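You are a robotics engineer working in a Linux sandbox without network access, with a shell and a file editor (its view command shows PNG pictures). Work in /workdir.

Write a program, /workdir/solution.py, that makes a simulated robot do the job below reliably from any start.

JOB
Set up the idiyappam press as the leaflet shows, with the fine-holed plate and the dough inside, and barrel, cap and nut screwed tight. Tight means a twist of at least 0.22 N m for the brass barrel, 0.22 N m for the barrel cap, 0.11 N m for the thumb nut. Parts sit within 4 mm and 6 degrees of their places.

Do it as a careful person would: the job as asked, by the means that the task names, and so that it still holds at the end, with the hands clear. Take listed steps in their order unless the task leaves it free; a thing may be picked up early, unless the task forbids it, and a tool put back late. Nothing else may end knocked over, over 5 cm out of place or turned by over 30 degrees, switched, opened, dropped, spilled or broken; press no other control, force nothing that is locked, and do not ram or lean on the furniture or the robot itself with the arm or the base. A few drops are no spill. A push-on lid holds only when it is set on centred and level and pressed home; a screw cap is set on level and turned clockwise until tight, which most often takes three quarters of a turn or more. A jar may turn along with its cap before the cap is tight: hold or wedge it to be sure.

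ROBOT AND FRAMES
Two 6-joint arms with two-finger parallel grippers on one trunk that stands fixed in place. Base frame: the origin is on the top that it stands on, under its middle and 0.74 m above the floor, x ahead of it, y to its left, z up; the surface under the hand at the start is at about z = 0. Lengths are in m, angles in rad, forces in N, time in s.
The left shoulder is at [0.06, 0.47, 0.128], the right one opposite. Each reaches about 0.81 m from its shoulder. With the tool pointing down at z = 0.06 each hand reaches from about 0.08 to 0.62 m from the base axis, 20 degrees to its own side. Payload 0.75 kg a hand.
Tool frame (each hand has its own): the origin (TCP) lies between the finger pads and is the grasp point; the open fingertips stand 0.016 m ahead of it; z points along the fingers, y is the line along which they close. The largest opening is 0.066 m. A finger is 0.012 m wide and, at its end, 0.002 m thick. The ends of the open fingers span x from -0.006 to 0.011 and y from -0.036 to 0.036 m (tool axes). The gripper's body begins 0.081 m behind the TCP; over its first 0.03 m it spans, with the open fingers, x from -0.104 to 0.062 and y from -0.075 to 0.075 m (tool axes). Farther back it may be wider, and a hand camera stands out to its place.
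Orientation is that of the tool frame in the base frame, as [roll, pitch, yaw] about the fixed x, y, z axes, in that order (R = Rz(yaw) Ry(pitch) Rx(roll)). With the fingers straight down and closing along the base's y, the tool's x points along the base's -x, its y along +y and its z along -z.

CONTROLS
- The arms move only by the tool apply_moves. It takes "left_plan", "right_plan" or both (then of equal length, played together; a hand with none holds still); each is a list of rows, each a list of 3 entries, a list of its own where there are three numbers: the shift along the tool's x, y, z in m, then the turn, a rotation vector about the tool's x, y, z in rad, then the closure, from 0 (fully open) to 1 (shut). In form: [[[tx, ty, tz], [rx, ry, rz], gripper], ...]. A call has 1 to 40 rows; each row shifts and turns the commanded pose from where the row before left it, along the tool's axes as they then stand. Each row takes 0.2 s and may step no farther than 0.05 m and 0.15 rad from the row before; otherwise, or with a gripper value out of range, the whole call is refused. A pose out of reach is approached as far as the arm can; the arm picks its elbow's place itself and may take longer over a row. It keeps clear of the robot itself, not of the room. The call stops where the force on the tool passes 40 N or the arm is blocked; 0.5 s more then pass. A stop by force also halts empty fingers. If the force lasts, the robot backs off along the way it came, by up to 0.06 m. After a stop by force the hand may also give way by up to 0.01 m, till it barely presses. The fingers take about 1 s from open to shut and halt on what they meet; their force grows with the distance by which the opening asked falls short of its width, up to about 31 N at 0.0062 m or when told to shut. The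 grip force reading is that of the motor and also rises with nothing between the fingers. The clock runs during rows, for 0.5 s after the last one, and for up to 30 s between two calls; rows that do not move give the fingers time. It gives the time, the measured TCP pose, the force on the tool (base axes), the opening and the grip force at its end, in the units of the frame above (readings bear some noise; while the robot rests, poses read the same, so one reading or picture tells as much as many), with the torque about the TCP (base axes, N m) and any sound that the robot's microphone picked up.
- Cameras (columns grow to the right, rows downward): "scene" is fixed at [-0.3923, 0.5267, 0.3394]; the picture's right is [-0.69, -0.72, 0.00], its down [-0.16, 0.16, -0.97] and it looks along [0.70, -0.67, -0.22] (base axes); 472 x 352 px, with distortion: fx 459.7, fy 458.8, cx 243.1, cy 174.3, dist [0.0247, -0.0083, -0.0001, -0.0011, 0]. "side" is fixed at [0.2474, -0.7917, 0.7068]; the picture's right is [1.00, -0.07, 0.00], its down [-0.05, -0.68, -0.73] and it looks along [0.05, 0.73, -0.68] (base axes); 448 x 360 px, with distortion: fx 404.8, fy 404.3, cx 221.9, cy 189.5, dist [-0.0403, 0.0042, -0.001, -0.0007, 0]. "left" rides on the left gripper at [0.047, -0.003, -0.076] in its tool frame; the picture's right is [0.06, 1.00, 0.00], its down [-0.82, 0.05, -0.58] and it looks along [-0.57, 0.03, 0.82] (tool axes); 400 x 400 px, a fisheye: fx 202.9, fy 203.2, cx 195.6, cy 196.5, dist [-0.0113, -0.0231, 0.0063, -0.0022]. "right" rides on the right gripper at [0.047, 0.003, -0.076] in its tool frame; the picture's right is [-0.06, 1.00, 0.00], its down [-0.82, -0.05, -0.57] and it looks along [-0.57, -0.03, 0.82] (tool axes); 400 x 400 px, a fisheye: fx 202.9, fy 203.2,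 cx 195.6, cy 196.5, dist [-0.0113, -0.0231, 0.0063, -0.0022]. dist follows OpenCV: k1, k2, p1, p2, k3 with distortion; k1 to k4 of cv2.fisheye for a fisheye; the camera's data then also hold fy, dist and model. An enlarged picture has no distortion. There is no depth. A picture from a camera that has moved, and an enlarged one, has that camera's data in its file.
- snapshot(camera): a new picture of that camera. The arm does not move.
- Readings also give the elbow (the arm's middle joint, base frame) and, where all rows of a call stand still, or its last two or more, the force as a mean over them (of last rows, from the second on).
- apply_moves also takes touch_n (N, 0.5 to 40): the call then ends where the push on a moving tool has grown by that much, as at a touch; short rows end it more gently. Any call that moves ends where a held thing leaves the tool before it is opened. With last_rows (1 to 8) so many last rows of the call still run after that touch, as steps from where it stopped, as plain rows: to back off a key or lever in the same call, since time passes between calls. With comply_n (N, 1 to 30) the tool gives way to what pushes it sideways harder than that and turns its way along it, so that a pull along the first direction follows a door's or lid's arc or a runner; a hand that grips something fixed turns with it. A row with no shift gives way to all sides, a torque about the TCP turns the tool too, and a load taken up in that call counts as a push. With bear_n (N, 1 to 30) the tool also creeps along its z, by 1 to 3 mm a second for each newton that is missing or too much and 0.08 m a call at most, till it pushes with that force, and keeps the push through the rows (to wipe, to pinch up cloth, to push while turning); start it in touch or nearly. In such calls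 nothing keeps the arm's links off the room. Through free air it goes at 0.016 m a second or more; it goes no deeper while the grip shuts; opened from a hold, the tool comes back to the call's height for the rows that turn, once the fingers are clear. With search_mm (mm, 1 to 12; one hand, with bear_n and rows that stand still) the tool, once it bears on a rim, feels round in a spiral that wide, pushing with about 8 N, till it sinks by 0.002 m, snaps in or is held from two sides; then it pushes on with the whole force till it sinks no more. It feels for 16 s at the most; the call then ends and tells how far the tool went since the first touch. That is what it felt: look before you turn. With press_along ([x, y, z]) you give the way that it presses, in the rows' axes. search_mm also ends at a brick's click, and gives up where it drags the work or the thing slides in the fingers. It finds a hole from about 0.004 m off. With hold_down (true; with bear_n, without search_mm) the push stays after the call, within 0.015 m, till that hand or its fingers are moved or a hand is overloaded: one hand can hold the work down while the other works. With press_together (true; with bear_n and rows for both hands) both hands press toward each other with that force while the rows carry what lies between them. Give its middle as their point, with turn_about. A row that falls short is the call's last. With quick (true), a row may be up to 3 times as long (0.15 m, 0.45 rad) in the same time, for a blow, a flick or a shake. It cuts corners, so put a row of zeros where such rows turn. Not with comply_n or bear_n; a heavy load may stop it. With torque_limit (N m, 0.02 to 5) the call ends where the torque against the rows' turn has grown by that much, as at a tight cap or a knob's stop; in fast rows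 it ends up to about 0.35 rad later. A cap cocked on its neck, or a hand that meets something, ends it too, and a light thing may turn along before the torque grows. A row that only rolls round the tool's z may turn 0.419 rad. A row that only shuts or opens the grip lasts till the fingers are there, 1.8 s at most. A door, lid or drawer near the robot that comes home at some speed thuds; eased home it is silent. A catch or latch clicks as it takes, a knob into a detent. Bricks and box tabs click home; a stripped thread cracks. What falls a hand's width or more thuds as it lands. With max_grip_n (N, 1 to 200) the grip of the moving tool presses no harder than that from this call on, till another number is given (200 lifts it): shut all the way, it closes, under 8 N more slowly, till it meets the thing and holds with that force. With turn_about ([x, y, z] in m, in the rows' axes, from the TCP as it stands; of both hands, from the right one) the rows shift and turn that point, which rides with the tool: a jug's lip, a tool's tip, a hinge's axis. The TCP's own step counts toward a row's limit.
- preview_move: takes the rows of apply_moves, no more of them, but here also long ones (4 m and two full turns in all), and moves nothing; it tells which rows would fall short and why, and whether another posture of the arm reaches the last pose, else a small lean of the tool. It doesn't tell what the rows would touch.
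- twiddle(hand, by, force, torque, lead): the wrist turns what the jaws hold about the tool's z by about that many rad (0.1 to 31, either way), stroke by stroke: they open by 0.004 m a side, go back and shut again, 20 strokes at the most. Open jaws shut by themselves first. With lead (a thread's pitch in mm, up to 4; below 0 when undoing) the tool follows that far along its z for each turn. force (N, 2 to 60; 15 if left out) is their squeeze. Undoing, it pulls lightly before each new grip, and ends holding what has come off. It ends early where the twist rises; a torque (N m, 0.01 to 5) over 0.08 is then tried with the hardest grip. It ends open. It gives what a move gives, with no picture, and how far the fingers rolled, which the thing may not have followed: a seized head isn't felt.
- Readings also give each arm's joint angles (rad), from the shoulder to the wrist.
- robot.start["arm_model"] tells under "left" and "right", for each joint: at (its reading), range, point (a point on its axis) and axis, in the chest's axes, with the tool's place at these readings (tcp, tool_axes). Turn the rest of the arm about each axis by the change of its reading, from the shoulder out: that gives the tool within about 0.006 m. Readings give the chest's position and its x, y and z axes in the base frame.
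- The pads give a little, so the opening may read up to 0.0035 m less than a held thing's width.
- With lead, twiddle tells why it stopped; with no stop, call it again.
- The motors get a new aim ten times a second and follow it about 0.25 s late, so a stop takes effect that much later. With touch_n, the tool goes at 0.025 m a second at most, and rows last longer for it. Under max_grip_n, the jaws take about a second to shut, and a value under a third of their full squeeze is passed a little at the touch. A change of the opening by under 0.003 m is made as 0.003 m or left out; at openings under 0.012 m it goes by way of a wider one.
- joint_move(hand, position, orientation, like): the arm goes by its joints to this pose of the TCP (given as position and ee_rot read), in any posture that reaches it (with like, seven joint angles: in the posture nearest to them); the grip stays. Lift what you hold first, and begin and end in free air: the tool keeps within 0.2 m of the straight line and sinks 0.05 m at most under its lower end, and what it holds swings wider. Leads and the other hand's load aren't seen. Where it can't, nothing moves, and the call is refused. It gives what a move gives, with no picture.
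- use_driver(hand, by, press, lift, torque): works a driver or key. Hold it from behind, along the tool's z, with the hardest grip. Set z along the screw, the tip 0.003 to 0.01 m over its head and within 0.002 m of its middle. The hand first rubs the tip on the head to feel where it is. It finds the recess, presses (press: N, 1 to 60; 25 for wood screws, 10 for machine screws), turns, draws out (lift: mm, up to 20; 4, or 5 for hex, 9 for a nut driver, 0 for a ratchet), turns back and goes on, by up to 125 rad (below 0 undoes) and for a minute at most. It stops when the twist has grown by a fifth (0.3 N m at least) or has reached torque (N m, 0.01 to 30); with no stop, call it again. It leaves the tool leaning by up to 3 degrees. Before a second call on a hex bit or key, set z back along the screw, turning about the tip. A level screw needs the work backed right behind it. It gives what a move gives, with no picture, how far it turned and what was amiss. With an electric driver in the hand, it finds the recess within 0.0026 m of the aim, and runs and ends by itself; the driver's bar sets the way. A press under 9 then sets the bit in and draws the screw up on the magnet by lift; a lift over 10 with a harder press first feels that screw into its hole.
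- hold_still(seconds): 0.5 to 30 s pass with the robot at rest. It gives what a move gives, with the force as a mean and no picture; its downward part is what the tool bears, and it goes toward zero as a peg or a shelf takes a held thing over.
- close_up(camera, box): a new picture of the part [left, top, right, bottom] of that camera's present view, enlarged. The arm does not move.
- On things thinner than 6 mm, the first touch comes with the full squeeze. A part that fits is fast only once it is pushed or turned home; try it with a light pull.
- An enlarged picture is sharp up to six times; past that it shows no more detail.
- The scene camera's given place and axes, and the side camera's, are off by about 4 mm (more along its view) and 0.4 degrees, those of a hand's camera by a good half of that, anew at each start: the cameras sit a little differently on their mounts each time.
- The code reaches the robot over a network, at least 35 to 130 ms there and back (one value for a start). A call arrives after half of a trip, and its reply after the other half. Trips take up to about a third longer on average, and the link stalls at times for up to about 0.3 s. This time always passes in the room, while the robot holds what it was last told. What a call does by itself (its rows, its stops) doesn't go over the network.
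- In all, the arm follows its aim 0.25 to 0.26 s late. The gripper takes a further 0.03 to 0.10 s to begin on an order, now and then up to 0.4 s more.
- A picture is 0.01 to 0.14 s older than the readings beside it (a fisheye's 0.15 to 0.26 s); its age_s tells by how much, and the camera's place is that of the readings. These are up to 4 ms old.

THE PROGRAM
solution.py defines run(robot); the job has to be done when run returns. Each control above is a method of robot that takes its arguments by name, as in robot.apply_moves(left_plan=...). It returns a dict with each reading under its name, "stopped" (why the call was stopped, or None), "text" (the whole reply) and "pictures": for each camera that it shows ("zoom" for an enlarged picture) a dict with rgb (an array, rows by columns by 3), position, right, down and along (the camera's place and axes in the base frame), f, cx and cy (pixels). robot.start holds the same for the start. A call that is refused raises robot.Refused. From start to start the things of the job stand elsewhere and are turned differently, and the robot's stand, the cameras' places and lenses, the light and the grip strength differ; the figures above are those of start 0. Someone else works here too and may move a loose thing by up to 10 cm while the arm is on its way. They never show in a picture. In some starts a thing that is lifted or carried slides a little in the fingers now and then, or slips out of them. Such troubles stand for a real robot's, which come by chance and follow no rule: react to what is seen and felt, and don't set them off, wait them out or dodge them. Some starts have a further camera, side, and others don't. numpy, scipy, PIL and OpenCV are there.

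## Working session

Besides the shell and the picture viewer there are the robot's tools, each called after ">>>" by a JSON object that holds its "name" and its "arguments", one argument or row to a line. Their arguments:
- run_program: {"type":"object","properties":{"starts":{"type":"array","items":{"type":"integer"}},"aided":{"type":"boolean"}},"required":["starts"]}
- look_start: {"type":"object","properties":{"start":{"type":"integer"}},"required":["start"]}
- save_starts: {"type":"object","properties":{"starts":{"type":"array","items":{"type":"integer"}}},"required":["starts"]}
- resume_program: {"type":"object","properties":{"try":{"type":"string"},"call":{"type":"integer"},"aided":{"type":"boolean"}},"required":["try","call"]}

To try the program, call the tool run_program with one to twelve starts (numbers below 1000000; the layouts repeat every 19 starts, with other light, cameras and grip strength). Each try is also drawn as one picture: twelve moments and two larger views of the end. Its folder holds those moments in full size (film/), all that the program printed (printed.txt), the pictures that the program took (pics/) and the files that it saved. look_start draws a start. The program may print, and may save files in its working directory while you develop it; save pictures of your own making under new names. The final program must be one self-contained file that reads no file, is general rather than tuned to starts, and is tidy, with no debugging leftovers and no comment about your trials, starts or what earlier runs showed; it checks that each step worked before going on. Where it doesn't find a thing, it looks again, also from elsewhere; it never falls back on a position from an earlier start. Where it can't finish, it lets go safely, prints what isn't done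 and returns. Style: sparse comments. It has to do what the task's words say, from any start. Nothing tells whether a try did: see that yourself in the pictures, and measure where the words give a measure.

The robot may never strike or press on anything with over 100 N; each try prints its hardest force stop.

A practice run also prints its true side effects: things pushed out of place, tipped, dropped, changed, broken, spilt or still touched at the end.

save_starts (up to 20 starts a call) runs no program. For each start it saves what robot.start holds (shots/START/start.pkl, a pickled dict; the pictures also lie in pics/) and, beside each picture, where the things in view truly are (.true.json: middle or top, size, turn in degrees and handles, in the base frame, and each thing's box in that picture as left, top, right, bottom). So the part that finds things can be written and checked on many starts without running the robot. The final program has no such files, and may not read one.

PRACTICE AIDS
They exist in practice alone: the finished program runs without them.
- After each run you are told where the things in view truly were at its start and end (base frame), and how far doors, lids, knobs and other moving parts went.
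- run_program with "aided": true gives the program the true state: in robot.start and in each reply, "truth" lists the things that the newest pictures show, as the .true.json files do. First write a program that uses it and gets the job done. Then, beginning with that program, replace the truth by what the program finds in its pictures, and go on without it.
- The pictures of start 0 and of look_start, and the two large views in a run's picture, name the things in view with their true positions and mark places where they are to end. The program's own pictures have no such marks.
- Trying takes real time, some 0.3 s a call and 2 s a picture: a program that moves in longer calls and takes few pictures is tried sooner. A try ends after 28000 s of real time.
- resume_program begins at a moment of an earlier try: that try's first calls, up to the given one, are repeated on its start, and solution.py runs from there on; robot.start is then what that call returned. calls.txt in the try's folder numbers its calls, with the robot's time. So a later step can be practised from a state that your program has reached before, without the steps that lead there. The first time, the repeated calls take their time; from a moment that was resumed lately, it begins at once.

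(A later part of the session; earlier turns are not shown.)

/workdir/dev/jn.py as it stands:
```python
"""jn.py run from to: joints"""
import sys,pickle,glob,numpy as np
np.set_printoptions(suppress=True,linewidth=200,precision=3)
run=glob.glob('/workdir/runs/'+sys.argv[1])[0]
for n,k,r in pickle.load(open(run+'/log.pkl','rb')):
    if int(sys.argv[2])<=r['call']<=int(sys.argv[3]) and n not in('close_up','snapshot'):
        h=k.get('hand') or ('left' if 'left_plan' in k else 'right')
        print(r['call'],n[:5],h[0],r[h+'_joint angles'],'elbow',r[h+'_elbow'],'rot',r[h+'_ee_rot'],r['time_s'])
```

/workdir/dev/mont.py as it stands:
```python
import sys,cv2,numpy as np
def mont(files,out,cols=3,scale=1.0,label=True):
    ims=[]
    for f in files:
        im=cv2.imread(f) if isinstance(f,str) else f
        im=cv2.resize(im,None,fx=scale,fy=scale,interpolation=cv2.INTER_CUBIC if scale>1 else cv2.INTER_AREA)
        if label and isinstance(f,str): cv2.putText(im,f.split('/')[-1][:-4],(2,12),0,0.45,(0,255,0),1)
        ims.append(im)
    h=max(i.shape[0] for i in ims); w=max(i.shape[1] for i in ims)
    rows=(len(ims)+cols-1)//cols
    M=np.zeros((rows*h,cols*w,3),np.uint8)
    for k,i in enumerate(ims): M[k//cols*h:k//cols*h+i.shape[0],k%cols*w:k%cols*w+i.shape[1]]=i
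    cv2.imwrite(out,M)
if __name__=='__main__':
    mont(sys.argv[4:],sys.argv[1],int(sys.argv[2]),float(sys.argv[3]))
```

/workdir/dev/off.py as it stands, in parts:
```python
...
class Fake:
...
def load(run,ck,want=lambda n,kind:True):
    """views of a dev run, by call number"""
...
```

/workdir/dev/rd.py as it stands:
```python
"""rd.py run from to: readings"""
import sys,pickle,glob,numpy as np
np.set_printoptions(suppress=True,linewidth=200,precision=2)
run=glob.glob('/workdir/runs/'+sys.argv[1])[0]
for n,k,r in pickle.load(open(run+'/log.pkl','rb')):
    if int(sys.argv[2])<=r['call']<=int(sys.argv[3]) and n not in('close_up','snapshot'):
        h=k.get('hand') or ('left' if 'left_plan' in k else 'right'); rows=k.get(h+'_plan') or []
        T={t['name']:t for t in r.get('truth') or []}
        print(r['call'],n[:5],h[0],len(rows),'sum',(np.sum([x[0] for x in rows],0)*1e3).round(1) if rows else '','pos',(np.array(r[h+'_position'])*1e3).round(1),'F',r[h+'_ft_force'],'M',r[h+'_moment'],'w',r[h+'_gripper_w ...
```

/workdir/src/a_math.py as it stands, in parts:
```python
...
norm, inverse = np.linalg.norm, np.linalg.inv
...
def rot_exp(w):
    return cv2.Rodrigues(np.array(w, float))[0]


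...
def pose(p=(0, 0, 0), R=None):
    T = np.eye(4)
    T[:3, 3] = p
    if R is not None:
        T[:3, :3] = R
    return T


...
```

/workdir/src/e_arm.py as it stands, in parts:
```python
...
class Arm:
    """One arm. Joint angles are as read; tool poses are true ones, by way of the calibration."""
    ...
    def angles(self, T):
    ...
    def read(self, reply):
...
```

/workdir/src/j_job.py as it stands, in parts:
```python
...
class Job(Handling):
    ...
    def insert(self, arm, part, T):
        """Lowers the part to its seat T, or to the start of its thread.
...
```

```bash
cd /workdir; cat > dev/cmd.py <<'E'
"""cmd.py run side from to: commanded joints vs read"""
import sys; sys.path.insert(0,'/workdir/dev')
exec(open('/workdir/dev/off.py').read())
np.set_printoptions(suppress=True,linewidth=200,precision=3)
rb=Fake(sys.argv[1]); h=sys.argv[2]; a=Arm(rb,h); aim=None
for n,k,r in rb.log:
    if n=='joint_move' and k['hand']==h: aim=pose(k['position'],Rotation.from_euler('xyz',k['orientation']).as_matrix())
    elif n=='apply_moves' and h+'_plan' in k and aim is not None:
        Q=[]
        for t,w,g in k[h+'_plan']: aim=aim@pose(t,rot_exp(w)); Q.append(a.angles(aim))
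    else: continue
    if int(sys.argv[3])<=r['call']<=int(sys.argv[4]):
        a.read(r); print(r['call'],n[:5],'cmd',a.angles(aim),'read-cmd',a.q-a.angles(aim),r['stopped'] and r['stopped'][:20])
        if r['stopped']: print(np.array(Q[:5]))
E
python3 dev/cmd.py 048_start55 right 125 142
```

```text
125 apply cmd [-0.116 -0.38   1.873 -0.038  1.611 -0.122] read-cmd [-0.001  0.002  0.005  0.002  0.006 -0.002] None
126 apply cmd [ 1.129  0.9    0.91   0.911  1.108 -1.544] read-cmd [ 0.002 -0.003  0.015 -0.007  0.    -0.003] None
128 apply cmd [ 1.176  0.981  0.814  0.902  1.067 -1.497] read-cmd [ 0.     0.003  0.018 -0.005  0.001  0.002] None
130 apply cmd [ 1.206  1.045  0.735  0.891  1.051 -1.463] read-cmd [ 0.001  0.004  0.021 -0.002  0.005 -0.003] None
132 apply cmd [ 1.206  1.042  0.731  0.89   1.052 -1.462] read-cmd [ 0.002  0.01   0.014 -0.002 -0.003 -0.004] None
133 apply cmd [ 1.205  1.016  0.743  0.891  1.06  -1.461] read-cmd [ 0.003  0.033  0.007 -0.006 -0.005  0.002] None
134 apply cmd [ 1.205  1.016  0.743  0.891  1.06  -1.461] read-cmd [ 0.002  0.033  0.008 -0.007 -0.004 -0.   ] None
135 apply cmd [ 1.204  0.967  0.689  0.852  1.116 -1.381] read-cmd [-0.002  0.081  0.033 -0.008 -0.003 -0.012] None
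137 apply cmd [0.903 0.413 1.482 0.804 0.86  1.778] read-cmd [ 0.292  0.623 -0.726  0.041  0.269 -3.149] stopped in row 3 (ri
[[ 1.195  0.942  0.74   0.839  1.142 -1.363]
 [ 1.192  0.879  0.77   0.828  1.167 -1.337]
 [ 1.189  0.815  0.8    0.818  1.191 -1.311]
 [ 1.186  0.751  0.83   0.808  1.216 -1.285]
 [ 1.177  0.74   0.849  0.807  1.2   -1.188]]
139 joint cmd [ 1.193  1.01   0.739  0.852  1.13  -1.369] read-cmd [ 0.003  0.028  0.011 -0.01   0.001  0.001] None
140 apply cmd [ 1.208  0.963  0.68   0.855  1.111 -1.377] read-cmd [ 0.002  0.062  0.011 -0.013  0.002  0.004] None
142 apply cmd [ 1.214  1.051  0.686  0.827  1.083 -1.395] read-cmd [-0.004  0.022 -0.008 -0.01   0.012  0.005] None
```

```bash
cd /workdir; python3 dev/lg.py 048_start55 140 200 | cut -c1-200 | grep -v 'fit ' | head -30; python3 dev/cmd.py 048_start55 right 170 190; cat > /tmp/lag.py <<'E'
import sys; sys.path.insert(0,'/workdir/dev')
exec(open('/workdir/dev/off.py').read())
np.set_printoptions(suppress=True,linewidth=200,precision=3)
for run in sorted(glob.glob('/workdir/runs/04[48]_*')):
    run=run.split('/')[-1]
    try: rb=Fake(run)
    except Exception: continue
    for h in('left','right'):
        a=Arm(rb,h); aim=None; worst=[]
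        for n,k,r in rb.log:
            if n=='joint_move' and k['hand']==h: aim=pose(k['position'],Rotation.from_euler('xyz',k['orientation']).as_matrix())
            elif n=='apply_moves' and h+'_plan' in k and aim is not None:
                for t,w,g in k[h+'_plan']: aim=aim@pose(t,rot_exp(w))
                if r['stopped']: aim=None; continue
                a.read(r); d=a.q-a.angles(aim)
                if d[1]>0.045: worst.append(f"{r['call']}:{d[1]:.3f} r{norm((a.tool[:3,3]-a.shoulder)[:2]):.2f} w{a.width*1e3:.0f}")
        if worst: print(run,h,len(worst),' | '.join(worst[:6]))
E
python3 /tmp/lag.py
```

```text
# 048_start55
150 270 take_stock
169 311 find_press (.,.,.,.)
169 311 -> find_press True
169 311 -> take_stock stand [-5 0 1] fine-ho [-4 0 0] barrel [-3 0 0] dough [-4 0 0] plunger [-4 0 0] cap [-5 0 0] handle [-5 0 0] nut [-2 0 -1] leaflet [-2 2 -1] plate r [-6 0 -5] saucer [-
169 311 == mount barrel: ck_169
169 311 mount barrel
169 311 place_stand
169 311 hop barrel left tilt 90 [230 186 34]L97
169 311 pick left barrel [-8 0 48]L90
179 342 close_on left barrel
180 343 -> close_on w48.4
182 345 put_down left [230 186 34]L97 [-8 0 48]L90
188 356 hop barrel left tilt 60 None
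188 356 pick left barrel [-8 0 46]L120
196 370 close_on left barrel
197 371 -> close_on w48.8
199 373 put_on left barrel
170 apply cmd [-0.114 -0.384  1.87  -0.036  1.616 -0.116] read-cmd [ 0.001  0.01   0.008 -0.001 -0.    -0.007] None
044_start1 left 1 268:0.046 r0.53 w56
044_start10 left 9 97:0.050 r0.60 w45 | 100:0.056 r0.60 w45 | 102:0.058 r0.60 w45 | 103:0.053 r0.60 w45 | 104:0.050 r0.60 w45 | 105:0.053 r0.60 w45
044_start18 left 4 264:0.049 r0.64 w32 | 266:0.051 r0.64 w32 | 267:0.050 r0.64 w32 | 268:0.049 r0.64 w32
044_start18 right 8 74:0.045 r0.55 w54 | 75:0.046 r0.54 w54 | 78:0.045 r0.51 w54 | 79:0.046 r0.51 w54 | 81:0.047 r0.49 w54 | 82:0.045 r0.49 w54
044_start3 right 1 139:0.047 r0.58 w49
044_start5 left 1 948:0.048 r0.48 w51
044_start5 right 17 261:0.045 r0.51 w11 | 263:0.047 r0.51 w11 | 264:0.049 r0.51 w11 | 265:0.048 r0.51 w11 | 266:0.048 r0.51 w11 | 267:0.049 r0.51 w11
044_start8 left 2 305:0.047 r0.56 w56 | 420:0.047 r0.55 w23
048_start38 left 1 204:0.046 r0.59 w33
048_start38 right 1 453:0.046 r0.49 w23
048_start40 left 4 75:0.049 r0.60 w45 | 77:0.050 r0.60 w45 | 78:0.049 r0.60 w45 | 84:0.046 r0.59 w66
048_start42 left 1 265:0.046 r0.53 w56
048_start42 right 2 219:0.054 r0.53 w11 | 221:0.049 r0.53 w11
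048_start47 right 3 112:0.049 r0.52 w49 | 251:0.045 r0.55 w11 | 255:0.045 r0.55 w11
048_start49 right 3 243:0.045 r0.52 w11 | 244:0.045 r0.52 w11 | 245:0.045 r0.52 w11
048_start51 left 2 95:0.046 r0.42 w49 | 192:0.049 r0.55 w34
048_start51 right 1 253:0.051 r0.52 w56
048_start52 right 5 283:0.049 r0.57 w11 | 292:0.048 r0.57 w11 | 293:0.046 r0.57 w11 | 294:0.046 r0.57 w11 | 442:0.051 r0.56 w46
048_start54 left 6 128:0.046 r0.51 w66 | 176:0.047 r0.65 w49 | 177:0.053 r0.65 w49 | 178:0.053 r0.65 w49 | 346:0.045 r0.64 w34 | 347:0.047 r0.64 w35
048_start55 right 4 135:0.081 r0.66 w49 | 140:0.062 r0.67 w49 | 149:0.045 r0.62 w66 | 150:0.046 r0.62 w66
```

```bash
cd /workdir; python3 dev/lg.py 048_start50 90 100 | cut -c1-200; ls runs/048_start50/v0*.jpg | sed -n 1,30p | tr '\n' ' '; python3 dev/mont.py /tmp/m.png 2 0.7 runs/048_start50/v0098.jpg runs/048_start50/v0140.jpg
```

```text
# 048_start50
91 164 fit barrel q0.76 d [0.2 0.1 -0.1 -0. 0. 0. ] at [143.1 76.6 34.1] L96.8 err [1.3 0.8 0.1]
91 164 close_on left barrel
92 166 -> close_on w48.6
94 167 fit barrel q0.77 d [0. 0.3 0. -0. 0. -0. ] at [143.7 77.7 70.5] L96.8 err [1.9 0.9 0.6]
94 167 put_on left barrel
97 177 fit barrel q0.78 d [-0.1 -0. -0. -0. 0. 0. ] at [247.5 -65.8 81.7] L0.6 err [2.4 0.7 0.7]
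98 177 fit stand q0.54 d [0.3 -0.7 0.1 -0. 0. 0.3] at [261.1 -101.7 0.1] L0.0 err [3.1 0.3 0.6]
98 177 x the stand is not where it was
98 177 x the stand is not where it was
98 177 == recover: ck_98
98 177 recover barrel
98 177 free_hands
98 177 set_aside left
99 179 put_down left [143 77 34]L97 [-8 0 47]L120
runs/048_start50/v0059.jpg runs/048_start50/v0062.jpg runs/048_start50/v0064.jpg runs/048_start50/v0066.jpg runs/048_start50/v0069.jpg runs/048_start50/v0071.jpg runs/048_start50/v0072.jpg runs/048_start50/v0074.jpg runs/048_start50/v0083.jpg runs/048_start50/v0084.jpg runs/048_start50/v0087.jpg runs/048_start50/v0089.jpg runs/048_start50/v0091.jpg runs/048_start50/v0094.jpg runs/048_start50/v0097.jpg runs/048_start50/v0098.jpg runs/048_start50/v0102.jpg runs/048_start50/v0106.jpg runs/048_start50/v0129.jpg runs/048_start50/v0131.jpg runs/048_start50/v0133.jpg runs/048_start50/v0136.jpg runs/048_start50/v0139.jpg runs/048_start50/v0140.jpg runs/048_start50/v0144.jpg runs/048_start50/v0148.jpg runs/048_start50/v0171.jpg runs/048_start50/v0173.jpg runs/048_start50/v0175.jpg runs/048_start50/v0179.jpg 
```

View /tmp/m.png

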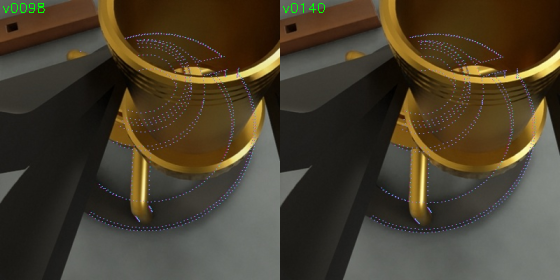

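```bash
cd /workdir; python3 dev/lg.py 048_start54 200 262 | grep -v 'fit ' | cut -c1-220; python3 dev/rd.py 048_start54 222 243 'brass barrel' 'press stand' | cut -c1-260; python3 dev/jn.py 048_start54 236 239
```

```text
# 048_start54
202 437 -> stroke (5.189,False) true [0.3, -0.139, 0.105] yaw 137.0 tilt 0 z135.9
202 437 stroke right barrel 5.200 0.308
209 445 close_on right barrel
210 446 -> close_on w48.3
213 457 -> stroke (5.190,False) true [0.3, -0.139, 0.103] yaw -156.0 tilt 0 z131.7
213 457 stroke right barrel 5.200 0.308
217 462 close_on right barrel
218 464 -> close_on w48.3
221 474 -> stroke (5.179,False) true [0.3, -0.139, 0.1] yaw -87.0 tilt 0 z127.7
221 474 stroke right barrel 5.200 0.308
227 481 close_on right barrel
228 482 -> close_on w48.3
229 484 !! stopped in row 5 (right hand): the torque grew by the amount asked; the commanded pose is now the measured one
232 486 -> stroke (0.329,True) true [0.3, -0.139, 0.1] yaw -101.0 tilt 0 z130.3
232 486 stroke right barrel 5.200 0.308
236 489 close_on right barrel
237 491 -> close_on w48.3
238 496 !! stopped in row 11 (right hand): the held thing left the tool; the commanded pose is now the measured one
241 499 -> stroke (1.333,False) true [0.302, -0.124, 0.1] yaw -99.0 tilt 0 z129.5
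241 499 stroke right barrel 5.200 0.308
243 501 x the barrel is not seen on the press
243 501 x the barrel is not seen on the press
243 501 x the barrel is not seen on the press
243 501 x the barrel is not seen on the press
243 501 == recover: ck_243
243 501 recover barrel
243 501 free_hands
249 508 take_stock
222 apply r 14 sum [0. 0. 0.] pos [ 302.5 -140.4  127.9] F [-0.3, -0.2, 0.5] M [-0.01, 0.01, -0.01] w 0.066 g 0.0 None ([0.3, -0.139, 0.1], -87.0, 0) ([0.3, -0.139, 0.036], 3.0, 0)
224 apply r 1 sum [ 0.4  1.9 -0.6] pos [ 301.7 -142.   129.9] F [-3.2, -5.0, -0.7] M [0.12, -0.1, -0.03] w 0.066 g 0.0 None ([0.3, -0.139, 0.1], -87.0, 0) ([0.3, -0.139, 0.036], 3.0, 0)
225 apply r 1 sum [-0.1  0.3 -5.8] pos [ 301.9 -141.9  131.6] F [-0.2, -1.6, -1.0] M [0.0, -0.07, 0.0] w 0.066 g 0.1 None ([0.3, -0.139, 0.1], -87.0, 0) ([0.3, -0.139, 0.036], 3.0, 0)
226 apply r 1 sum [-0.9  0.8 -4. ] pos [ 302.4 -142.6  131.6] F [2.0, 2.9, -1.8] M [-0.04, 0.0, 0.01] w 0.066 g 0.2 None ([0.3, -0.139, 0.1], -87.0, 0) ([0.3, -0.139, 0.036], 3.0, 0)
227 apply r 1 sum [-0.  -0.5  5.8] pos [ 302.6 -142.1  131.8] F [1.6, 2.1, -0.3] M [-0.16, 0.07, -0.02] w 0.066 g 0.1 None ([0.3, -0.139, 0.1], -87.0, 0) ([0.3, -0.139, 0.036], 3.0, 0)
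228 apply r 3 sum [0. 0. 0.] pos [ 302.7 -142.5  131.8] F [0.5, 1.9, 1.7] M [-0.31, 0.02, -0.04] w 0.0483 g 24.4 None ([0.3, -0.139, 0.1], -87.0, 0) ([0.3, -0.139, 0.036], 3.0, 0)
229 apply r 39 sum [ 0.   0.  10.6] pos [ 305.2 -142.7  130.4] F [-1.2, 0.8, -0.6] M [0.02, -0.03, -0.3] w 0.0478 g 24.1 stopped in row 5 (right hand): ([0.3, -0.139, 0.1], -101.0, 0) ([0.3, -0.139, 0.036], 3.0, 0)
230 joint r 0 sum  pos [ 305.2 -142.6  130.5] F [-2.2, -2.1, -2.2] M [0.15, -0.18, 0.0] w 0.0478 g 24.1 None ([0.3, -0.139, 0.1], -101.0, 0) ([0.3, -0.139, 0.036], 3.0, 0)
231 apply r 1 sum [-0.7  0.6 -3. ] pos [ 305.2 -142.6  130.5] F [1.5, 1.8, -0.3] M [0.12, 0.14, -0.01] w 0.0478 g 23.6 None ([0.3, -0.139, 0.1], -101.0, 0) ([0.3, -0.139, 0.036], 3.0, 0)
232 apply r 1 sum [0. 0. 0.] pos [ 305.2 -142.6  130.6] F [1.3, 3.2, -1.2] M [-0.11, 0.05, -0.03] w 0.066 g 0.0 None ([0.3, -0.139, 0.1], -101.0, 0) ([0.3, -0.139, 0.036], 3.0, 0)
233 apply r 2 sum [0. 0. 0.] pos [ 305.8 -142.4  130.9] F [2.8, 3.4, -1.0] M [-0.12, 0.14, -0.01] w 0.066 g 0.1 None ([0.3, -0.139, 0.1], -101.0, 0) ([0.3, -0.139, 0.036], 3.0, 0)
235 apply r 1 sum [-3.  -2.3 -3.6] pos [ 302.5 -143.1  132.1] F [0.7, -0.6, -2.5] M [0.09, -0.13, 0.0] w 0.066 g 0.1 None ([0.3, -0.139, 0.1], -101.0, 0) ([0.3, -0.139, 0.036], 3.0, 0)
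236 apply r 1 sum [1.3 1.3 4.9] pos [ 302.6 -142.9  132.8] F [-1.3, -2.2, -1.3] M [-0.08, 0.03, 0.03] w 0.066 g 0.0 None ([0.3, -0.139, 0.1], -101.0, 0) ([0.3, -0.139, 0.036], 3.0, 0)
237 apply r 3 sum [0. 0. 0.] pos [ 302.4 -142.5  132.9] F [-2.4, -2.9, 0.1] M [0.25, 0.02, 0.12] w 0.0483 g 25.1 None ([0.3, -0.139, 0.1], -101.0, 0) ([0.3, -0.139, 0.036], 3.0, 0)
238 apply r 39 sum [ 0.   0.  10.6] pos [ 322.1 -157.7  129.3] F [0.7, 0.2, 0.2] M [0.09, -0.02, -0.01] w 0.0 g 18.2 stopped in row 11 (right hand) ([0.302, -0.124, 0.1], -99.0, 0) ([0.302, -0.124, 0.036], 9.0, 0)
239 joint r 0 sum  pos [ 321.7 -157.9  129.4] F [-1.0, -2.5, -0.5] M [-0.04, 0.0, -0.01] w 0.0 g 18.1 None ([0.302, -0.124, 0.1], -99.0, 0) ([0.302, -0.124, 0.036], 9.0, 0)
240 apply r 1 sum [ 0.5  0.7 -1.2] pos [ 321.8 -157.7  129.6] F [-0.3, -2.2, -1.8] M [0.02, -0.11, -0.01] w 0.0 g 17.9 None ([0.302, -0.124, 0.1], -99.0, 0) ([0.302, -0.124, 0.036], 9.0, 0)
241 apply r 1 sum [0. 0. 0.] pos [ 322.7 -158.   129.8] F [-0.8, -1.5, -2.7] M [0.16, -0.07, -0.03] w 0.0658 g 0.0 None ([0.302, -0.124, 0.1], -99.0, 0) ([0.302, -0.124, 0.036], 9.0, 0)
242 apply r 5 sum [0. 0. 0.] pos [ 335.7 -159.7  137.1] F [10.2, 7.8, 4.4] M [-0.01, 0.24, -0.52] w 0.066 g 0.2 None ([0.295, -0.128, 0.105], -99.0, 4) ([0.299, -0.126, 0.041], 9.0, 4)
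236 apply r [0.932, 0.209, 0.0, 1.618, 0.0, 1.33, -2.587] elbow [0.1321, -0.373, 0.4089] rot [3.133, 0.015, 0.377] 489.2
237 apply r [0.934, 0.209, 0.0, 1.618, -0.002, 1.33, -2.587] elbow [0.1321, -0.373, 0.4089] rot [3.131, 0.014, 0.379] 491.3
238 apply r [0.885, 0.209, 0.0, 1.634, -0.026, 1.307, -1.253] elbow [0.136, -0.3771, 0.4092] rot [3.142, -0.025, -0.998] 495.9
239 joint r [0.885, 0.209, 0.0, 1.634, -0.024, 1.311, -1.253] elbow [0.136, -0.3771, 0.4092] rot [3.138, -0.025, -0.999] 496.7
```

```bash
cd /workdir; cat > dev/tq.py <<'E'
"""tq.py batch: torque strokes"""
import sys,pickle,glob,numpy as np
for run in sorted(glob.glob('/workdir/runs/'+sys.argv[1]+'_*')):
    try: L=pickle.load(open(run+'/log.pkl','rb'))
    except Exception: continue
    out=[]; prev=None
    for n,k,r in L:
        if 'torque_limit' in k:
            h='left' if 'left_plan' in k else 'right'
            if r['stopped']:
                d=np.array(r[h+'_position'])-prev[h+'_position']
                out.append(f"w{prev[h+'_gripper_width']*1e3:.0f}:{abs(r[h+'_joint angles'][6]-prev[h+'_joint angles'][6]):.2f}/M{abs(r[h+'_moment'][2]):.2f}/d{np.hypot(d[0],d[1])*1e3:.0f}"); g=prev[h+'_grip_force']
        if 'left_position' in r: prev=r
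    print(run.split('/')[-1][4:],f'g{g:.0f}',' '.join(out))
E
python3 dev/tq.py 044; python3 dev/tq.py 048
```

```text
start1 g33 w48:0.31/M0.30/d1 w48:0.08/M0.11/d1 w56:0.24/M0.43/d1 w56:0.29/M0.37/d4 w27:1.68/M0.03/d0 w27:1.26/M0.11/d1 w27:0.08/M0.15/d1
start10 g27 w48:0.34/M0.45/d1 w48:0.06/M0.12/d1 w56:0.20/M0.41/d2 w57:0.25/M0.18/d2 w26:4.03/M0.09/d0 w27:0.62/M0.11/d1 w27:1.27/M0.15/d2 w26:0.37/M0.08/d0
start18 g28 w48:5.15/M0.02/d1 w48:0.17/M0.41/d2 w56:0.20/M0.45/d1 w57:0.28/M0.45/d2 w27:1.76/M0.03/d1 w27:0.41/M0.11/d2
start3 g33 w48:0.29/M0.46/d2 w49:0.08/M0.45/d1 w56:0.19/M0.44/d2 w56:0.22/M0.40/d3 w27:1.98/M0.10/d1 w27:1.13/M0.16/d0 w27:0.05/M0.15/d0
start5 g23 w48:5.16/M0.05/d1 w48:0.16/M0.41/d1 w56:0.31/M0.46/d1 w56:0.06/M0.13/d2 w27:4.31/M0.06/d1 w27:4.02/M0.05/d3 w27:1.26/M0.14/d1 w26:1.50/M0.07/d0 w27:0.91/M0.04/d2 w27:3.86/M0.07/d3 w27:0.76/M0.08/d1 w27:2.46/M0.10/d0 w26:2.24/M0.13/d1 w27:1.48/M0.07/d0 w27:0.49/M0.10/d1 w26:0.73/M0.04/d0 w27:2.22/M0.01/d0 w27:0.51/M0.09/d1 w27:5.07/M0.03/d1 w26:0.88/M0.13/d1 w27:0.86/M0.10/d1 w26:3.25/M0.04/d1 w26:2.44/M0.11/d1 w26:0.81/M0.10/d1 w27:0.26/M0.13/d1
start8 g32 w48:5.16/M0.03/d0 w48:0.18/M0.43/d1 w56:5.15/M0.01/d1 w56:0.10/M0.40/d0 w27:3.19/M0.13/d1 w26:0.72/M0.09/d1 w27:1.20/M0.16/d0 w27:0.10/M0.12/d0 w27:2.29/M0.15/d1 w27:0.57/M0.12/d0
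start38 g33 w48:0.15/M0.42/d1 w49:0.23/M0.29/d2 w56:0.19/M0.42/d1 w56:0.25/M0.18/d2 w27:1.55/M0.09/d1 w26:0.46/M0.07/d1 w27:1.21/M0.20/d0 w26:0.20/M0.18/d1
start40 g25 w48:0.13/M0.41/d0 w49:0.19/M0.24/d2 w56:0.28/M0.46/d1 w56:0.14/M0.40/d3 w27:1.99/M0.11/d1 w27:0.04/M0.00/d0 w27:1.17/M0.21/d2 w27:0.31/M0.20/d0
start42 g33 w48:5.15/M0.00/d0 w48:0.11/M0.42/d2 w56:0.15/M0.25/d1 w56:0.20/M0.34/d1 w27:1.53/M0.11/d1 w27:0.09/M0.09/d1 w26:1.35/M0.24/d1 w26:0.31/M0.19/d1
start44 g33 
start45 g33 w48:0.26/M0.42/d2 w49:0.09/M0.41/d2 w56:0.33/M0.43/d2 w56:0.06/M0.28/d0
start47 g33 w48:0.25/M0.39/d2 w49:0.29/M0.37/d3 w56:0.40/M0.23/d2 w56:0.10/M0.40/d1 w27:1.54/M0.09/d0 w26:0.06/M0.12/d0 w26:1.14/M0.22/d0 w27:0.08/M0.16/d0
start49 g33 w48:0.12/M0.41/d0 w49:0.21/M0.41/d2 w56:0.24/M0.43/d2 w57:0.08/M0.42/d0
start50 g33 w48:0.28/M0.43/d1 w48:0.08/M0.31/d1 w56:0.17/M0.44/d1 w57:0.24/M0.36/d3 w27:1.68/M0.13/d1 w26:0.06/M0.09/d0 w26:1.39/M0.17/d0 w27:0.09/M0.22/d0
start51 g21 w48:5.16/M0.07/d0 w48:0.10/M0.43/d0 w56:5.16/M0.01/d1 w56:0.13/M0.40/d1 w27:1.70/M0.13/d1 w26:0.10/M0.10/d0 w27:1.25/M0.15/d1 w27:0.21/M0.10/d0
start52 g33 w48:0.40/M0.42/d4 w48:0.08/M0.43/d0 w56:0.23/M0.41/d2 w56:0.11/M0.40/d4 w27:1.52/M0.10/d1 w26:0.07/M0.14/d1 w27:1.42/M0.20/d1 w27:0.30/M0.20/d1
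start54 g25 w48:0.33/M0.30/d3 w48:1.33/M0.01/d25 w48:0.08/M0.21/d4 w48:0.31/M0.15/d1 w56:5.16/M0.02/d1 w56:0.15/M0.43/d1 w27:1.59/M0.04/d1 w27:0.25/M0.10/d0 w27:1.11/M0.01/d1 w27:0.44/M0.21/d0
start55 g33 w48:0.35/M0.45/d2 w48:0.13/M0.21/d2 w56:5.16/M0.06/d0 w56:0.15/M0.41/d1 w27:1.67/M0.12/d1 w27:0.05/M0.12/d1 w27:1.20/M0.19/d0 w27:0.08/M0.24/d0
```

```bash
cd /workdir; python3 dev/lg.py 048_start38 368 392 | cut -c1-200; python3 dev/lg.py 048_start42 395 428 | cut -c1-200
```

```text
# 048_start38
368 560 fit stand q0.61 d [0.5 0.3 0.2 0.2 0.2 0.2] at [289.9 -81.1 0.2] L0.2 err [3.1 -1.2 0.7]
369 560 fit plunger q0.71 d [-0.1 0.4 0.4 -0.1 0. -1.8] at [290.1 -81. 121.6] L0.2 err [3.3 -1.1 1.1]
371 564 fit handle q0.70 d [0. 0. -0. 0. 0. 0.] at [291.2 -81.4 238.9] L0.2 err [3.2 -2.5 -0.1]
371 564 lower right [290 -81 230]L0
374 568 -> lower True left [-0.8 0.7 2.3 0.2 -0.1 -0. ]
375 568 entry [0.1 -0.3 29.2 0. 0.1 0.1]
375 568 insert right handle [290 -81 200]L0
375 568 lower right [290 -81 214]L0 0.004
380 575 -> lower True left [1.2 -0.3 -1.2 0.1 -0.4 -0.1]
381 582 lower right [290 -81 200]L0 0.002
385 587 -> lower True left [0.3 0.3 2.1 0. -0.2 -0.3]
385 587 -> insert True
387 590 is_seated right handle 0.000
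388 590 fit stand q0.60 d [-0.1 0.4 0.1 0.2 0.1 -0.2] at [289.8 -80.7 0.1] L0.2 err [2.9 -0.8 0.6]
389 590 fit plunger q0.49 d [0.3 -0.2 -0.7 -0.1 0.1 -5.4] at [290.3 -81.4 120.4] L0.2 err [2.5 -1.5 -0.1]
390 590 fit handle q0.75 d [0.2 -0.2 10.7 -0.8 0.1 0.9] at [290.3 -81.7 209.8] L0.8 err [3.3 -1.6 -0.2]
391 590 fit handle q0.37 d [-2.1 -1.1 0. 0. 0. 0.9] at [288. -82.6 199.1] L0.0 err [1. -2.6 -10.9]
391 590 -> is_seated False
391 590 x the handle does not sit at its place
391 590 x the handle does not sit at its place
391 590 == recover: ck_391
391 590 recover handle
391 590 free_hands
# 048_start42
395 591 -> close_on w23.1
397 592 fit handle q0.83 d [-0.2 -0.1 1.6 0. -0.1 0.2] at [359.5 -10.5 39.8] L0.5 err [-4.6 2.5 -0.2]
397 592 put_on left handle
399 596 fit handle q0.78 d [-0.1 0.2 -1.9 0.6 0.3 0.1] at [272.5 33.4 238.1] L0.4 err [-4.5 2.3 0.1]
400 596 fit stand q0.75 d [0.6 0.3 0.3 -0. 0.1 -0.1] at [229.4 32.4 0.3] L0.1 err [-4.6 1.5 0.8]
401 596 fit plunger q0.73 d [-0.2 0.1 0.3 -0.1 0.1 0.8] at [229.4 32.6 121.6] L0.2 err [-4.5 1.6 1.1]
403 599 fit handle q0.77 d [0.1 -0. 0. 0.1 -0. 0. ] at [229.7 31.4 238.2] L0.3 err [-4.3 1.4 0.2]
403 599 lower left [230 33 230]L0
406 602 -> lower True left [-0.3 1.1 -1. 0.3 -0. 0.1]
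407 603 entry [0.3 0.6 28.7 0.2 -0.1 0.1]
407 603 insert left handle [230 33 200]L0
407 603 lower left [230 33 214]L0 0.004
411 613 wiggle 2.9>-0.3 at 217
413 616 -> lower True left [1. 0. -2.5 -0.2 -0.1 -0.2]
414 623 lower left [230 33 200]L0 0.002
416 630 wiggle 2.8>1.6 at 207
418 636 wiggle 2.8>3.1 at 205
420 644 wiggle 5.5>5.1 at 203
420 644 -> lower True left [-0.1 -0.6 3.6 -0.9 -0.3 0.4]
420 644 -> insert True
422 647 is_seated left handle 0.000
423 647 fit stand q0.69 d [-0.2 -0.3 0.2 -0.1 0.1 -0. ] at [229.2 32.1 0.2] L0.1 err [-4.8 1.2 0.7]
424 647 fit plunger q0.53 d [0.2 0.1 -0.2 -0.1 0.2 -1. ] at [229.5 32.4 121. ] L0.3 err [-4.3 1.5 0.5]
425 647 fit handle q0.77 d [-0.5 -0.4 10.9 -1.4 0.5 -0.6] at [229. 32. 210.1] L1.5 err [-4.9 1.2 -1.9]
426 647 fit handle q0.39 d [1.9 2.6 0. -0. -0. -0.4] at [231.3 35. 199.2] L0.0 err [-2.7 4. -12.8]
426 647 -> is_seated False
426 647 x the handle does not sit at its place
426 647 x the handle does not sit at its place
426 647 == recover: ck_426
426 647 recover handle
426 647 free_hands
428 653 take_stock
```

```bash
cd /workdir; python3 dev/rd.py 048_start38 376 389 'cross handle' 'brass plunger' | cut -c1-250;  python3 dev/rd.py 048_start42 403 425 'cross handle' 'brass plunger' | cut -c1-250
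```

```text
376 apply r 3 sum [-0.2  0.4  3.7] pos [288.1 -82.9 248.7] F [4.1, 5.8, 2.7] M [-0.11, 0.14, 0.01] w 0.0231 g 33.0 None ([0.288, -0.079, 0.235], -110.0, 0) ([0.287, -0.08, 0.173], -87.0, 0)
377 apply r 4 sum [-0.2  1.4  4.3] pos [287.8 -82.9 243.1] F [3.7, 7.5, 3.1] M [-0.11, 0.14, 0.04] w 0.0231 g 33.2 None ([0.287, -0.08, 0.23], -110.0, 1) ([0.287, -0.08, 0.173], -87.0, 0)
378 apply r 4 sum [-0.2  1.   3.9] pos [286.4 -82.5 238.3] F [4.8, 7.7, 2.1] M [-0.15, 0.05, 0.02] w 0.0231 g 33.2 None ([0.286, -0.079, 0.225], -110.0, 0) ([0.287, -0.08, 0.173], -87.0, 0)
379 apply r 3 sum [-0.1 -1.6  3.6] pos [286.8 -82.5 234.6] F [4.6, 8.1, 3.5] M [-0.2, 0.0, -0.02] w 0.0231 g 33.1 None ([0.286, -0.079, 0.221], -110.0, 0) ([0.287, -0.08, 0.173], -87.0, 0)
380 apply r 3 sum [-0.  -0.9  3.7] pos [288.4 -82.9 234.1] F [3.9, 5.2, 1.5] M [-0.13, 0.12, 0.02] w 0.0231 g 33.2 None ([0.288, -0.08, 0.22], -110.0, 0) ([0.287, -0.08, 0.173], -87.0, 0)
381 apply r 32 sum [-0.9  1.3  3.4] pos [288.2 -82.7 231.9] F [4.0, 4.0, 3.4] M [-0.11, 0.14, 0.02] w 0.0231 g 33.1 None ([0.288, -0.08, 0.219], 160.0, 1) ([0.288, -0.08, 0.173], -93.0, 0)
382 apply r 3 sum [ 0.5  1.1 11. ] pos [287.9 -82.7 230.1] F [-0.2, 0.0, 2.1] M [-0.03, 0.01, -0.02] w 0.0231 g 33.0 None ([0.288, -0.08, 0.217], 160.0, 1) ([0.288, -0.08, 0.171], -93.0, 0)
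383 apply r 4 sum [0.6 1.  3.7] pos [287.9 -82.2 226.3] F [0.2, 0.7, 5.7] M [-0.14, 0.12, 0.04] w 0.0231 g 32.9 None ([0.288, -0.08, 0.213], 160.0, 0) ([0.288, -0.08, 0.167], -93.0, 0)
384 apply r 3 sum [-0.  -0.1  3. ] pos [288.1 -81.9 224.2] F [0.4, 0.9, 9.6] M [-0.17, 0.09, 0.02] w 0.0231 g 32.8 None ([0.288, -0.079, 0.211], 160.0, 0) ([0.288, -0.08, 0.165], -94.0, 0)
385 apply r 4 sum [ 0.3 -1.2 -1.4] pos [287.9 -81.9 223.4] F [1.1, 1.5, 8.6] M [-0.11, 0.14, 0.01] w 0.0231 g 33.4 None ([0.288, -0.079, 0.21], 160.0, 1) ([0.288, -0.08, 0.164], -94.0, 0)
386 apply r 2 sum [0. 0. 0.] pos [287.6 -82.5 221.9] F [1.2, 1.2, 1.6] M [-0.15, 0.04, 0.01] w 0.0462 g 0.1 None ([0.287, -0.08, 0.218], 161.0, 1) ([0.288, -0.08, 0.172], -95.0, 0)
387 apply r 5 sum [ -0.2   0.5 -34.3] pos [287.6 -82.5 253.6] F [-3.7, -5.9, -3.5] M [0.11, -0.09, -0.01] w 0.0462 g 0.2 None ([0.287, -0.08, 0.218], 161.0, 1) ([0.288, -0.08, 0.173], -95.0, 0)
404 apply l 3 sum [0.5 1.  3.1] pos [227.9  25.5 259.1] F [3.9, -10.6, 4.8] M [0.16, 0.02, 0.04] w 0.0231 g 32.4 None ([0.234, 0.031, 0.243], -60.0, 0) ([0.234, 0.031, 0.173], -5.0, 0)
405 apply l 3 sum [0.4 0.5 2.7] pos [227.8  26.8 257.2] F [3.2, -7.7, 2.9] M [0.15, 0.02, 0.01] w 0.0231 g 32.8 None ([0.234, 0.032, 0.241], -60.0, 0) ([0.234, 0.031, 0.173], -5.0, 0)
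406 apply l 3 sum [-1.5 -0.4  9.2] pos [227.6  27.  252.7] F [-0.4, 0.1, -1.9] M [-0.09, 0.02, 0.01] w 0.0231 g 33.1 None ([0.234, 0.032, 0.236], -60.0, 0) ([0.234, 0.031, 0.173], -5.0, 0)
407 apply l 1 sum [-0.5 -0.3  0.7] pos [228.1  26.5 252.4] F [2.0, -5.9, 2.9] M [0.19, 0.02, 0.0] w 0.0231 g 33.0 None ([0.234, 0.032, 0.236], -60.0, 0) ([0.234, 0.031, 0.173], -5.0, 0)
408 apply l 3 sum [ 1.3 -0.1 -2.3] pos [227.3  26.3 249.1] F [4.5, -9.9, 4.2] M [0.15, -0.04, 0.02] w 0.0231 g 32.4 None ([0.233, 0.031, 0.233], -60.0, 0) ([0.234, 0.031, 0.173], -5.0, 0)
409 apply l 4 sum [-0.3  0.8  3.8] pos [227.7  25.4 246.8] F [3.4, -8.5, 3.5] M [0.14, 0.05, 0.0] w 0.0231 g 33.4 None ([0.234, 0.031, 0.23], -60.0, 1) ([0.234, 0.031, 0.173], -5.0, 0)
410 apply l 4 sum [0.3 0.8 4.1] pos [228.   25.6 244.2] F [1.8, -5.4, 1.8] M [0.1, -0.03, 0.02] w 0.0231 g 32.9 None ([0.234, 0.031, 0.228], -60.0, 0) ([0.234, 0.031, 0.173], -5.0, 0)
411 apply l 25 sum [-2.4  0.5  9.8] pos [229.   26.3 240.9] F [-2.9, 6.4, -3.8] M [-0.09, -0.04, 0.03] w 0.0231 g 33.0 None ([0.235, 0.031, 0.225], -60.0, 0) ([0.234, 0.031, 0.173], -5.0, 0)
412 apply l 3 sum [ 3.2 -1.4 -5.8] pos [229.3  25.2 239.7] F [3.8, -7.7, 2.9] M [0.12, 0.11, 0.0] w 0.0231 g 32.4 None ([0.235, 0.03, 0.223], -60.0, 0) ([0.234, 0.031, 0.173], -5.0, 0)
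413 apply l 5 sum [ 1.  -0.3  4.2] pos [228.8  25.9 235.3] F [3.1, -8.7, 4.5] M [0.1, 0.09, -0.04] w 0.0231 g 32.8 None ([0.235, 0.031, 0.219], -60.0, 0) ([0.234, 0.031, 0.171], -5.0, 0)
414 apply l 32 sum [-2.4  1.6  5.4] pos [229.4  25.1 232.5] F [3.3, -7.9, 5.7] M [0.16, 0.02, 0.02] w 0.0231 g 33.4 None ([0.234, 0.031, 0.216], -150.0, 1) ([0.234, 0.031, 0.17], -6.0, 0)
415 apply l 3 sum [-0.2 -0.9 -0.6] pos [229.4  24.8 232. ] F [3.1, -6.2, 5.5] M [0.17, 0.09, -0.01] w 0.0231 g 32.8 None ([0.234, 0.03, 0.215], -150.0, 0) ([0.234, 0.031, 0.169], -6.0, 0)
416 apply l 25 sum [0.4 2.3 9.8] pos [229.8  25.4 230.8] F [-3.3, 7.5, -0.8] M [-0.13, -0.09, 0.03] w 0.0231 g 33.5 None ([0.235, 0.031, 0.214], -150.0, 0) ([0.234, 0.031, 0.168], -6.0, 0)
417 apply l 4 sum [-0.4 -0.8  6.5] pos [229.6  25.2 228.5] F [1.3, -2.9, 8.1] M [0.16, 0.04, 0.01] w 0.0231 g 32.9 None ([0.235, 0.031, 0.212], -150.0, 0) ([0.234, 0.031, 0.166], -5.0, 0)
418 apply l 25 sum [ 0.8  0.3 -3. ] pos [230.   25.  228.8] F [-3.1, 6.6, 1.0] M [-0.13, -0.1, 0.0] w 0.0231 g 33.5 None ([0.235, 0.031, 0.213], -150.0, 0) ([0.235, 0.031, 0.166], -5.0, 0)
419 apply l 5 sum [-0.6 -2.5 -3.7] pos [229.7  24.8 227.9] F [3.5, -7.2, 9.6] M [0.16, 0.08, -0.03] w 0.0231 g 33.2 None ([0.235, 0.03, 0.212], -150.0, 1) ([0.235, 0.03, 0.165], -4.0, 0)
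420 apply l 25 sum [0.2 1.7 7.3] pos [228.8  25.  227.5] F [-3.2, 5.8, 4.3] M [-0.05, -0.02, 0.01] w 0.0231 g 32.8 None ([0.234, 0.031, 0.211], -150.0, 1) ([0.234, 0.031, 0.165], -3.0, 0)
421 apply l 2 sum [0. 0. 0.] pos [229.2  24.3 222.8] F [-0.6, 2.3, -0.1] M [-0.09, -0.02, 0.03] w 0.046 g 0.0 None ([0.234, 0.031, 0.22], -150.0, 1) ([0.234, 0.031, 0.173], -3.0, 0)
422 apply l 5 sum [ -1.3   1.6 -35.3] pos [230.8  24.3 255.9] F [-3.6, 7.4, -4.6] M [-0.15, -0.08, 0.04] w 0.046 g 0.1 None ([0.234, 0.031, 0.22], -150.0, 1) ([0.234, 0.031, 0.173], -3.0, 0)
```

```bash
cd /workdir; python3 dev/end.py 048 | cut -c1-220; python3 dev/rd.py 048_start55 484 502 'cross handle' 'brass plunger' | cut -c1-250; cat dev/end.py | head -30
```

```text
start38 worst unger 1.5 h-p 0 h-s 1 nut past snug 71
start40 worst  roll 2.1 h-p -1 h-s -1 nut past snug 76
start42 worst unger 2.7 h-p -1 h-s 0 nut past snug 80
start44 worst b nut 372.8 h-p -18 h-s 7 
start45 worst b nut 210.1 h-p 0 h-s -3 
start47 worst andle 2.2 h-p -2 h-s 0 nut past snug 74
start49 worst b nut 303.8 h-p 0 h-s -3 
start50 worst  roll 1.1 h-p 1 h-s 0 nut past snug 82
start51 worst unger 1.8 h-p 0 h-s 0 nut past snug 85
start52 worst  roll 1.5 h-p 0 h-s 0 nut past snug 71
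start54 worst unger 1.8 h-p -1 h-s 0 nut past snug 70
start55 worst  roll 1.5 h-p -6 h-s 0 nut past snug 73
484 joint l 0 sum  pos [331.5  63.  150. ] F [-2.1, 3.5, -4.6] M [-0.43, -0.06, -0.02] w 0.0558 g 33.4 None ([0.411, -0.172, 0.008], 51.0, 0) ([0.332, 0.069, 0.173], 132.0, 0)
485 apply l 1 sum [0.3 0.2 1.4] pos [331.6  63.  150. ] F [-1.8, 2.8, 0.1] M [-0.28, 0.01, 0.01] w 0.0558 g 32.9 None ([0.411, -0.172, 0.008], 51.0, 0) ([0.332, 0.069, 0.173], 132.0, 0)
486 apply l 1 sum [0. 0. 0.] pos [331.4  63.3 150.1] F [-1.9, 3.8, -2.6] M [-0.13, -0.05, 0.0] w 0.0655 g 0.0 None ([0.411, -0.172, 0.008], 51.0, 0) ([0.332, 0.069, 0.173], 132.0, 0)
487 apply l 14 sum [0. 0. 0.] pos [331.5  63.  152.1] F [-2.6, 2.6, -2.0] M [-0.13, -0.03, -0.05] w 0.0655 g 0.0 None ([0.411, -0.172, 0.008], 51.0, 0) ([0.332, 0.069, 0.173], 132.0, 0)
489 apply l 1 sum [0.8 1.  1.4] pos [332.4  63.1 154.3] F [-3.2, 5.9, -1.8] M [-0.11, 0.0, 0.0] w 0.0655 g 0.0 None ([0.411, -0.172, 0.008], 51.0, 0) ([0.332, 0.069, 0.173], 132.0, 0)
490 apply l 1 sum [-1.5  1.  -8.9] pos [332.5  62.7 154.5] F [2.2, -3.2, 0.5] M [-0.04, 0.0, -0.02] w 0.0655 g 0.0 None ([0.411, -0.172, 0.008], 51.0, 0) ([0.332, 0.069, 0.173], 132.0, 0)
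491 apply l 1 sum [ 0.1  0.7 -0. ] pos [331.6  62.1 154.8] F [4.4, -6.4, 1.7] M [0.1, 0.07, -0.02] w 0.0655 g 0.0 None ([0.411, -0.172, 0.008], 51.0, 0) ([0.332, 0.069, 0.173], 132.0, 0)
492 apply l 1 sum [-0.3  0.1  0.8] pos [331.   63.  151.4] F [4.8, -7.2, 0.8] M [0.1, 0.06, 0.02] w 0.0655 g 0.1 None ([0.411, -0.172, 0.008], 51.0, 0) ([0.332, 0.069, 0.173], 132.0, 0)
493 apply l 1 sum [ 0.1 -1.   5.6] pos [330.7  63.1 151.5] F [-2.0, 3.6, -3.2] M [-0.15, -0.01, 0.03] w 0.0655 g 0.1 None ([0.411, -0.172, 0.008], 51.0, 0) ([0.332, 0.069, 0.173], 132.0, 0)
494 apply l 3 sum [0. 0. 0.] pos [331.5  63.6 151.8] F [-3.7, 5.7, -1.5] M [-0.17, -0.27, 0.01] w 0.0558 g 32.8 None ([0.411, -0.172, 0.008], 51.0, 0) ([0.332, 0.069, 0.173], 132.0, 0)
495 apply l 39 sum [ 0.   0.  10.6] pos [331.4  62.7 151.4] F [-0.8, 0.7, 0.8] M [-0.2, 0.12, -0.41] w 0.0558 g 32.1 stopped in row 4 (left hand):  ([0.411, -0.172, 0.008], 51.0, 0) ([0.332, 0.069, 0.173], 132.0, 0)
496 joint l 0 sum  pos [331.4  62.7 151.5] F [0.6, 0.4, -0.1] M [-0.14, -0.04, -0.02] w 0.0558 g 32.4 None ([0.411, -0.172, 0.008], 51.0, 0) ([0.332, 0.069, 0.173], 132.0, 0)
497 apply l 1 sum [-0.1  0.1  0.3] pos [331.4  62.7 151.5] F [-0.5, 0.7, 0.0] M [-0.12, -0.03, -0.02] w 0.0558 g 32.5 None ([0.411, -0.172, 0.008], 51.0, 0) ([0.332, 0.069, 0.173], 132.0, 0)
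498 apply l 1 sum [0. 0. 0.] pos [331.4  62.8 151.6] F [-0.6, 1.4, -1.5] M [-0.17, -0.03, 0.0] w 0.0655 g 0.0 None ([0.411, -0.172, 0.008], 51.0, 0) ([0.332, 0.069, 0.173], 132.0, 0)
499 apply l 9 sum [  0.  -6. -91.] pos [331.2  63.7 247.9] F [-4.0, 6.5, -4.1] M [-0.15, 0.0, -0.04] w 0.0655 g 0.1 None ([0.411, -0.172, 0.008], 51.0, 0) ([0.332, 0.069, 0.173], 132.0, 0)
"""end.py run: checks the end state from the logged truth"""
import pickle,sys,glob,numpy as np
Z={'fine-holed plate':72,'brass barrel':100,'dough roll':98.5,'brass plunger':173.5,'barrel cap':140,'cross handle':207,'thumb nut':224.5}
w=lambda a,p:(a+p/2)%p-p/2
for run in sorted(glob.glob('/workdir/runs/'+sys.argv[1]+'*')):
    T={}; seq=[]
    for n,k,r in pickle.load(open(run+'/log.pkl','rb')):
        T.update({t['name']:t for t in r.get('truth') or []})
        if 0<k.get('torque_limit',1)<0.2 and r['stopped']: seq.append((k['torque_limit'],T['thumb nut']['yaw']-T['brass plunger']['yaw']))
    S=np.array(T['press stand']['centre'])*1e3; d={n:np.linalg.norm(np.array(T[n]['centre'])*1e3-[S[0],S[1],z]) for n,z in Z.items()}
    h,p,s,nut=(T[n]['yaw'] for n in('cross handle','brass plunger','press stand','thumb nut'))
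    first=[a for l,a in seq if l<0.1]; n=max(d,key=d.get)
    print(run[-7:],f"worst {n[-5:]} {d[n]:.1f} h-p {w(h-p,90):.0f} h-s {w(h-s,60):.0f}",f"nut past snug {(first[-1]-(nut-p)+20)%360-20:.0f}" if first else '')
```

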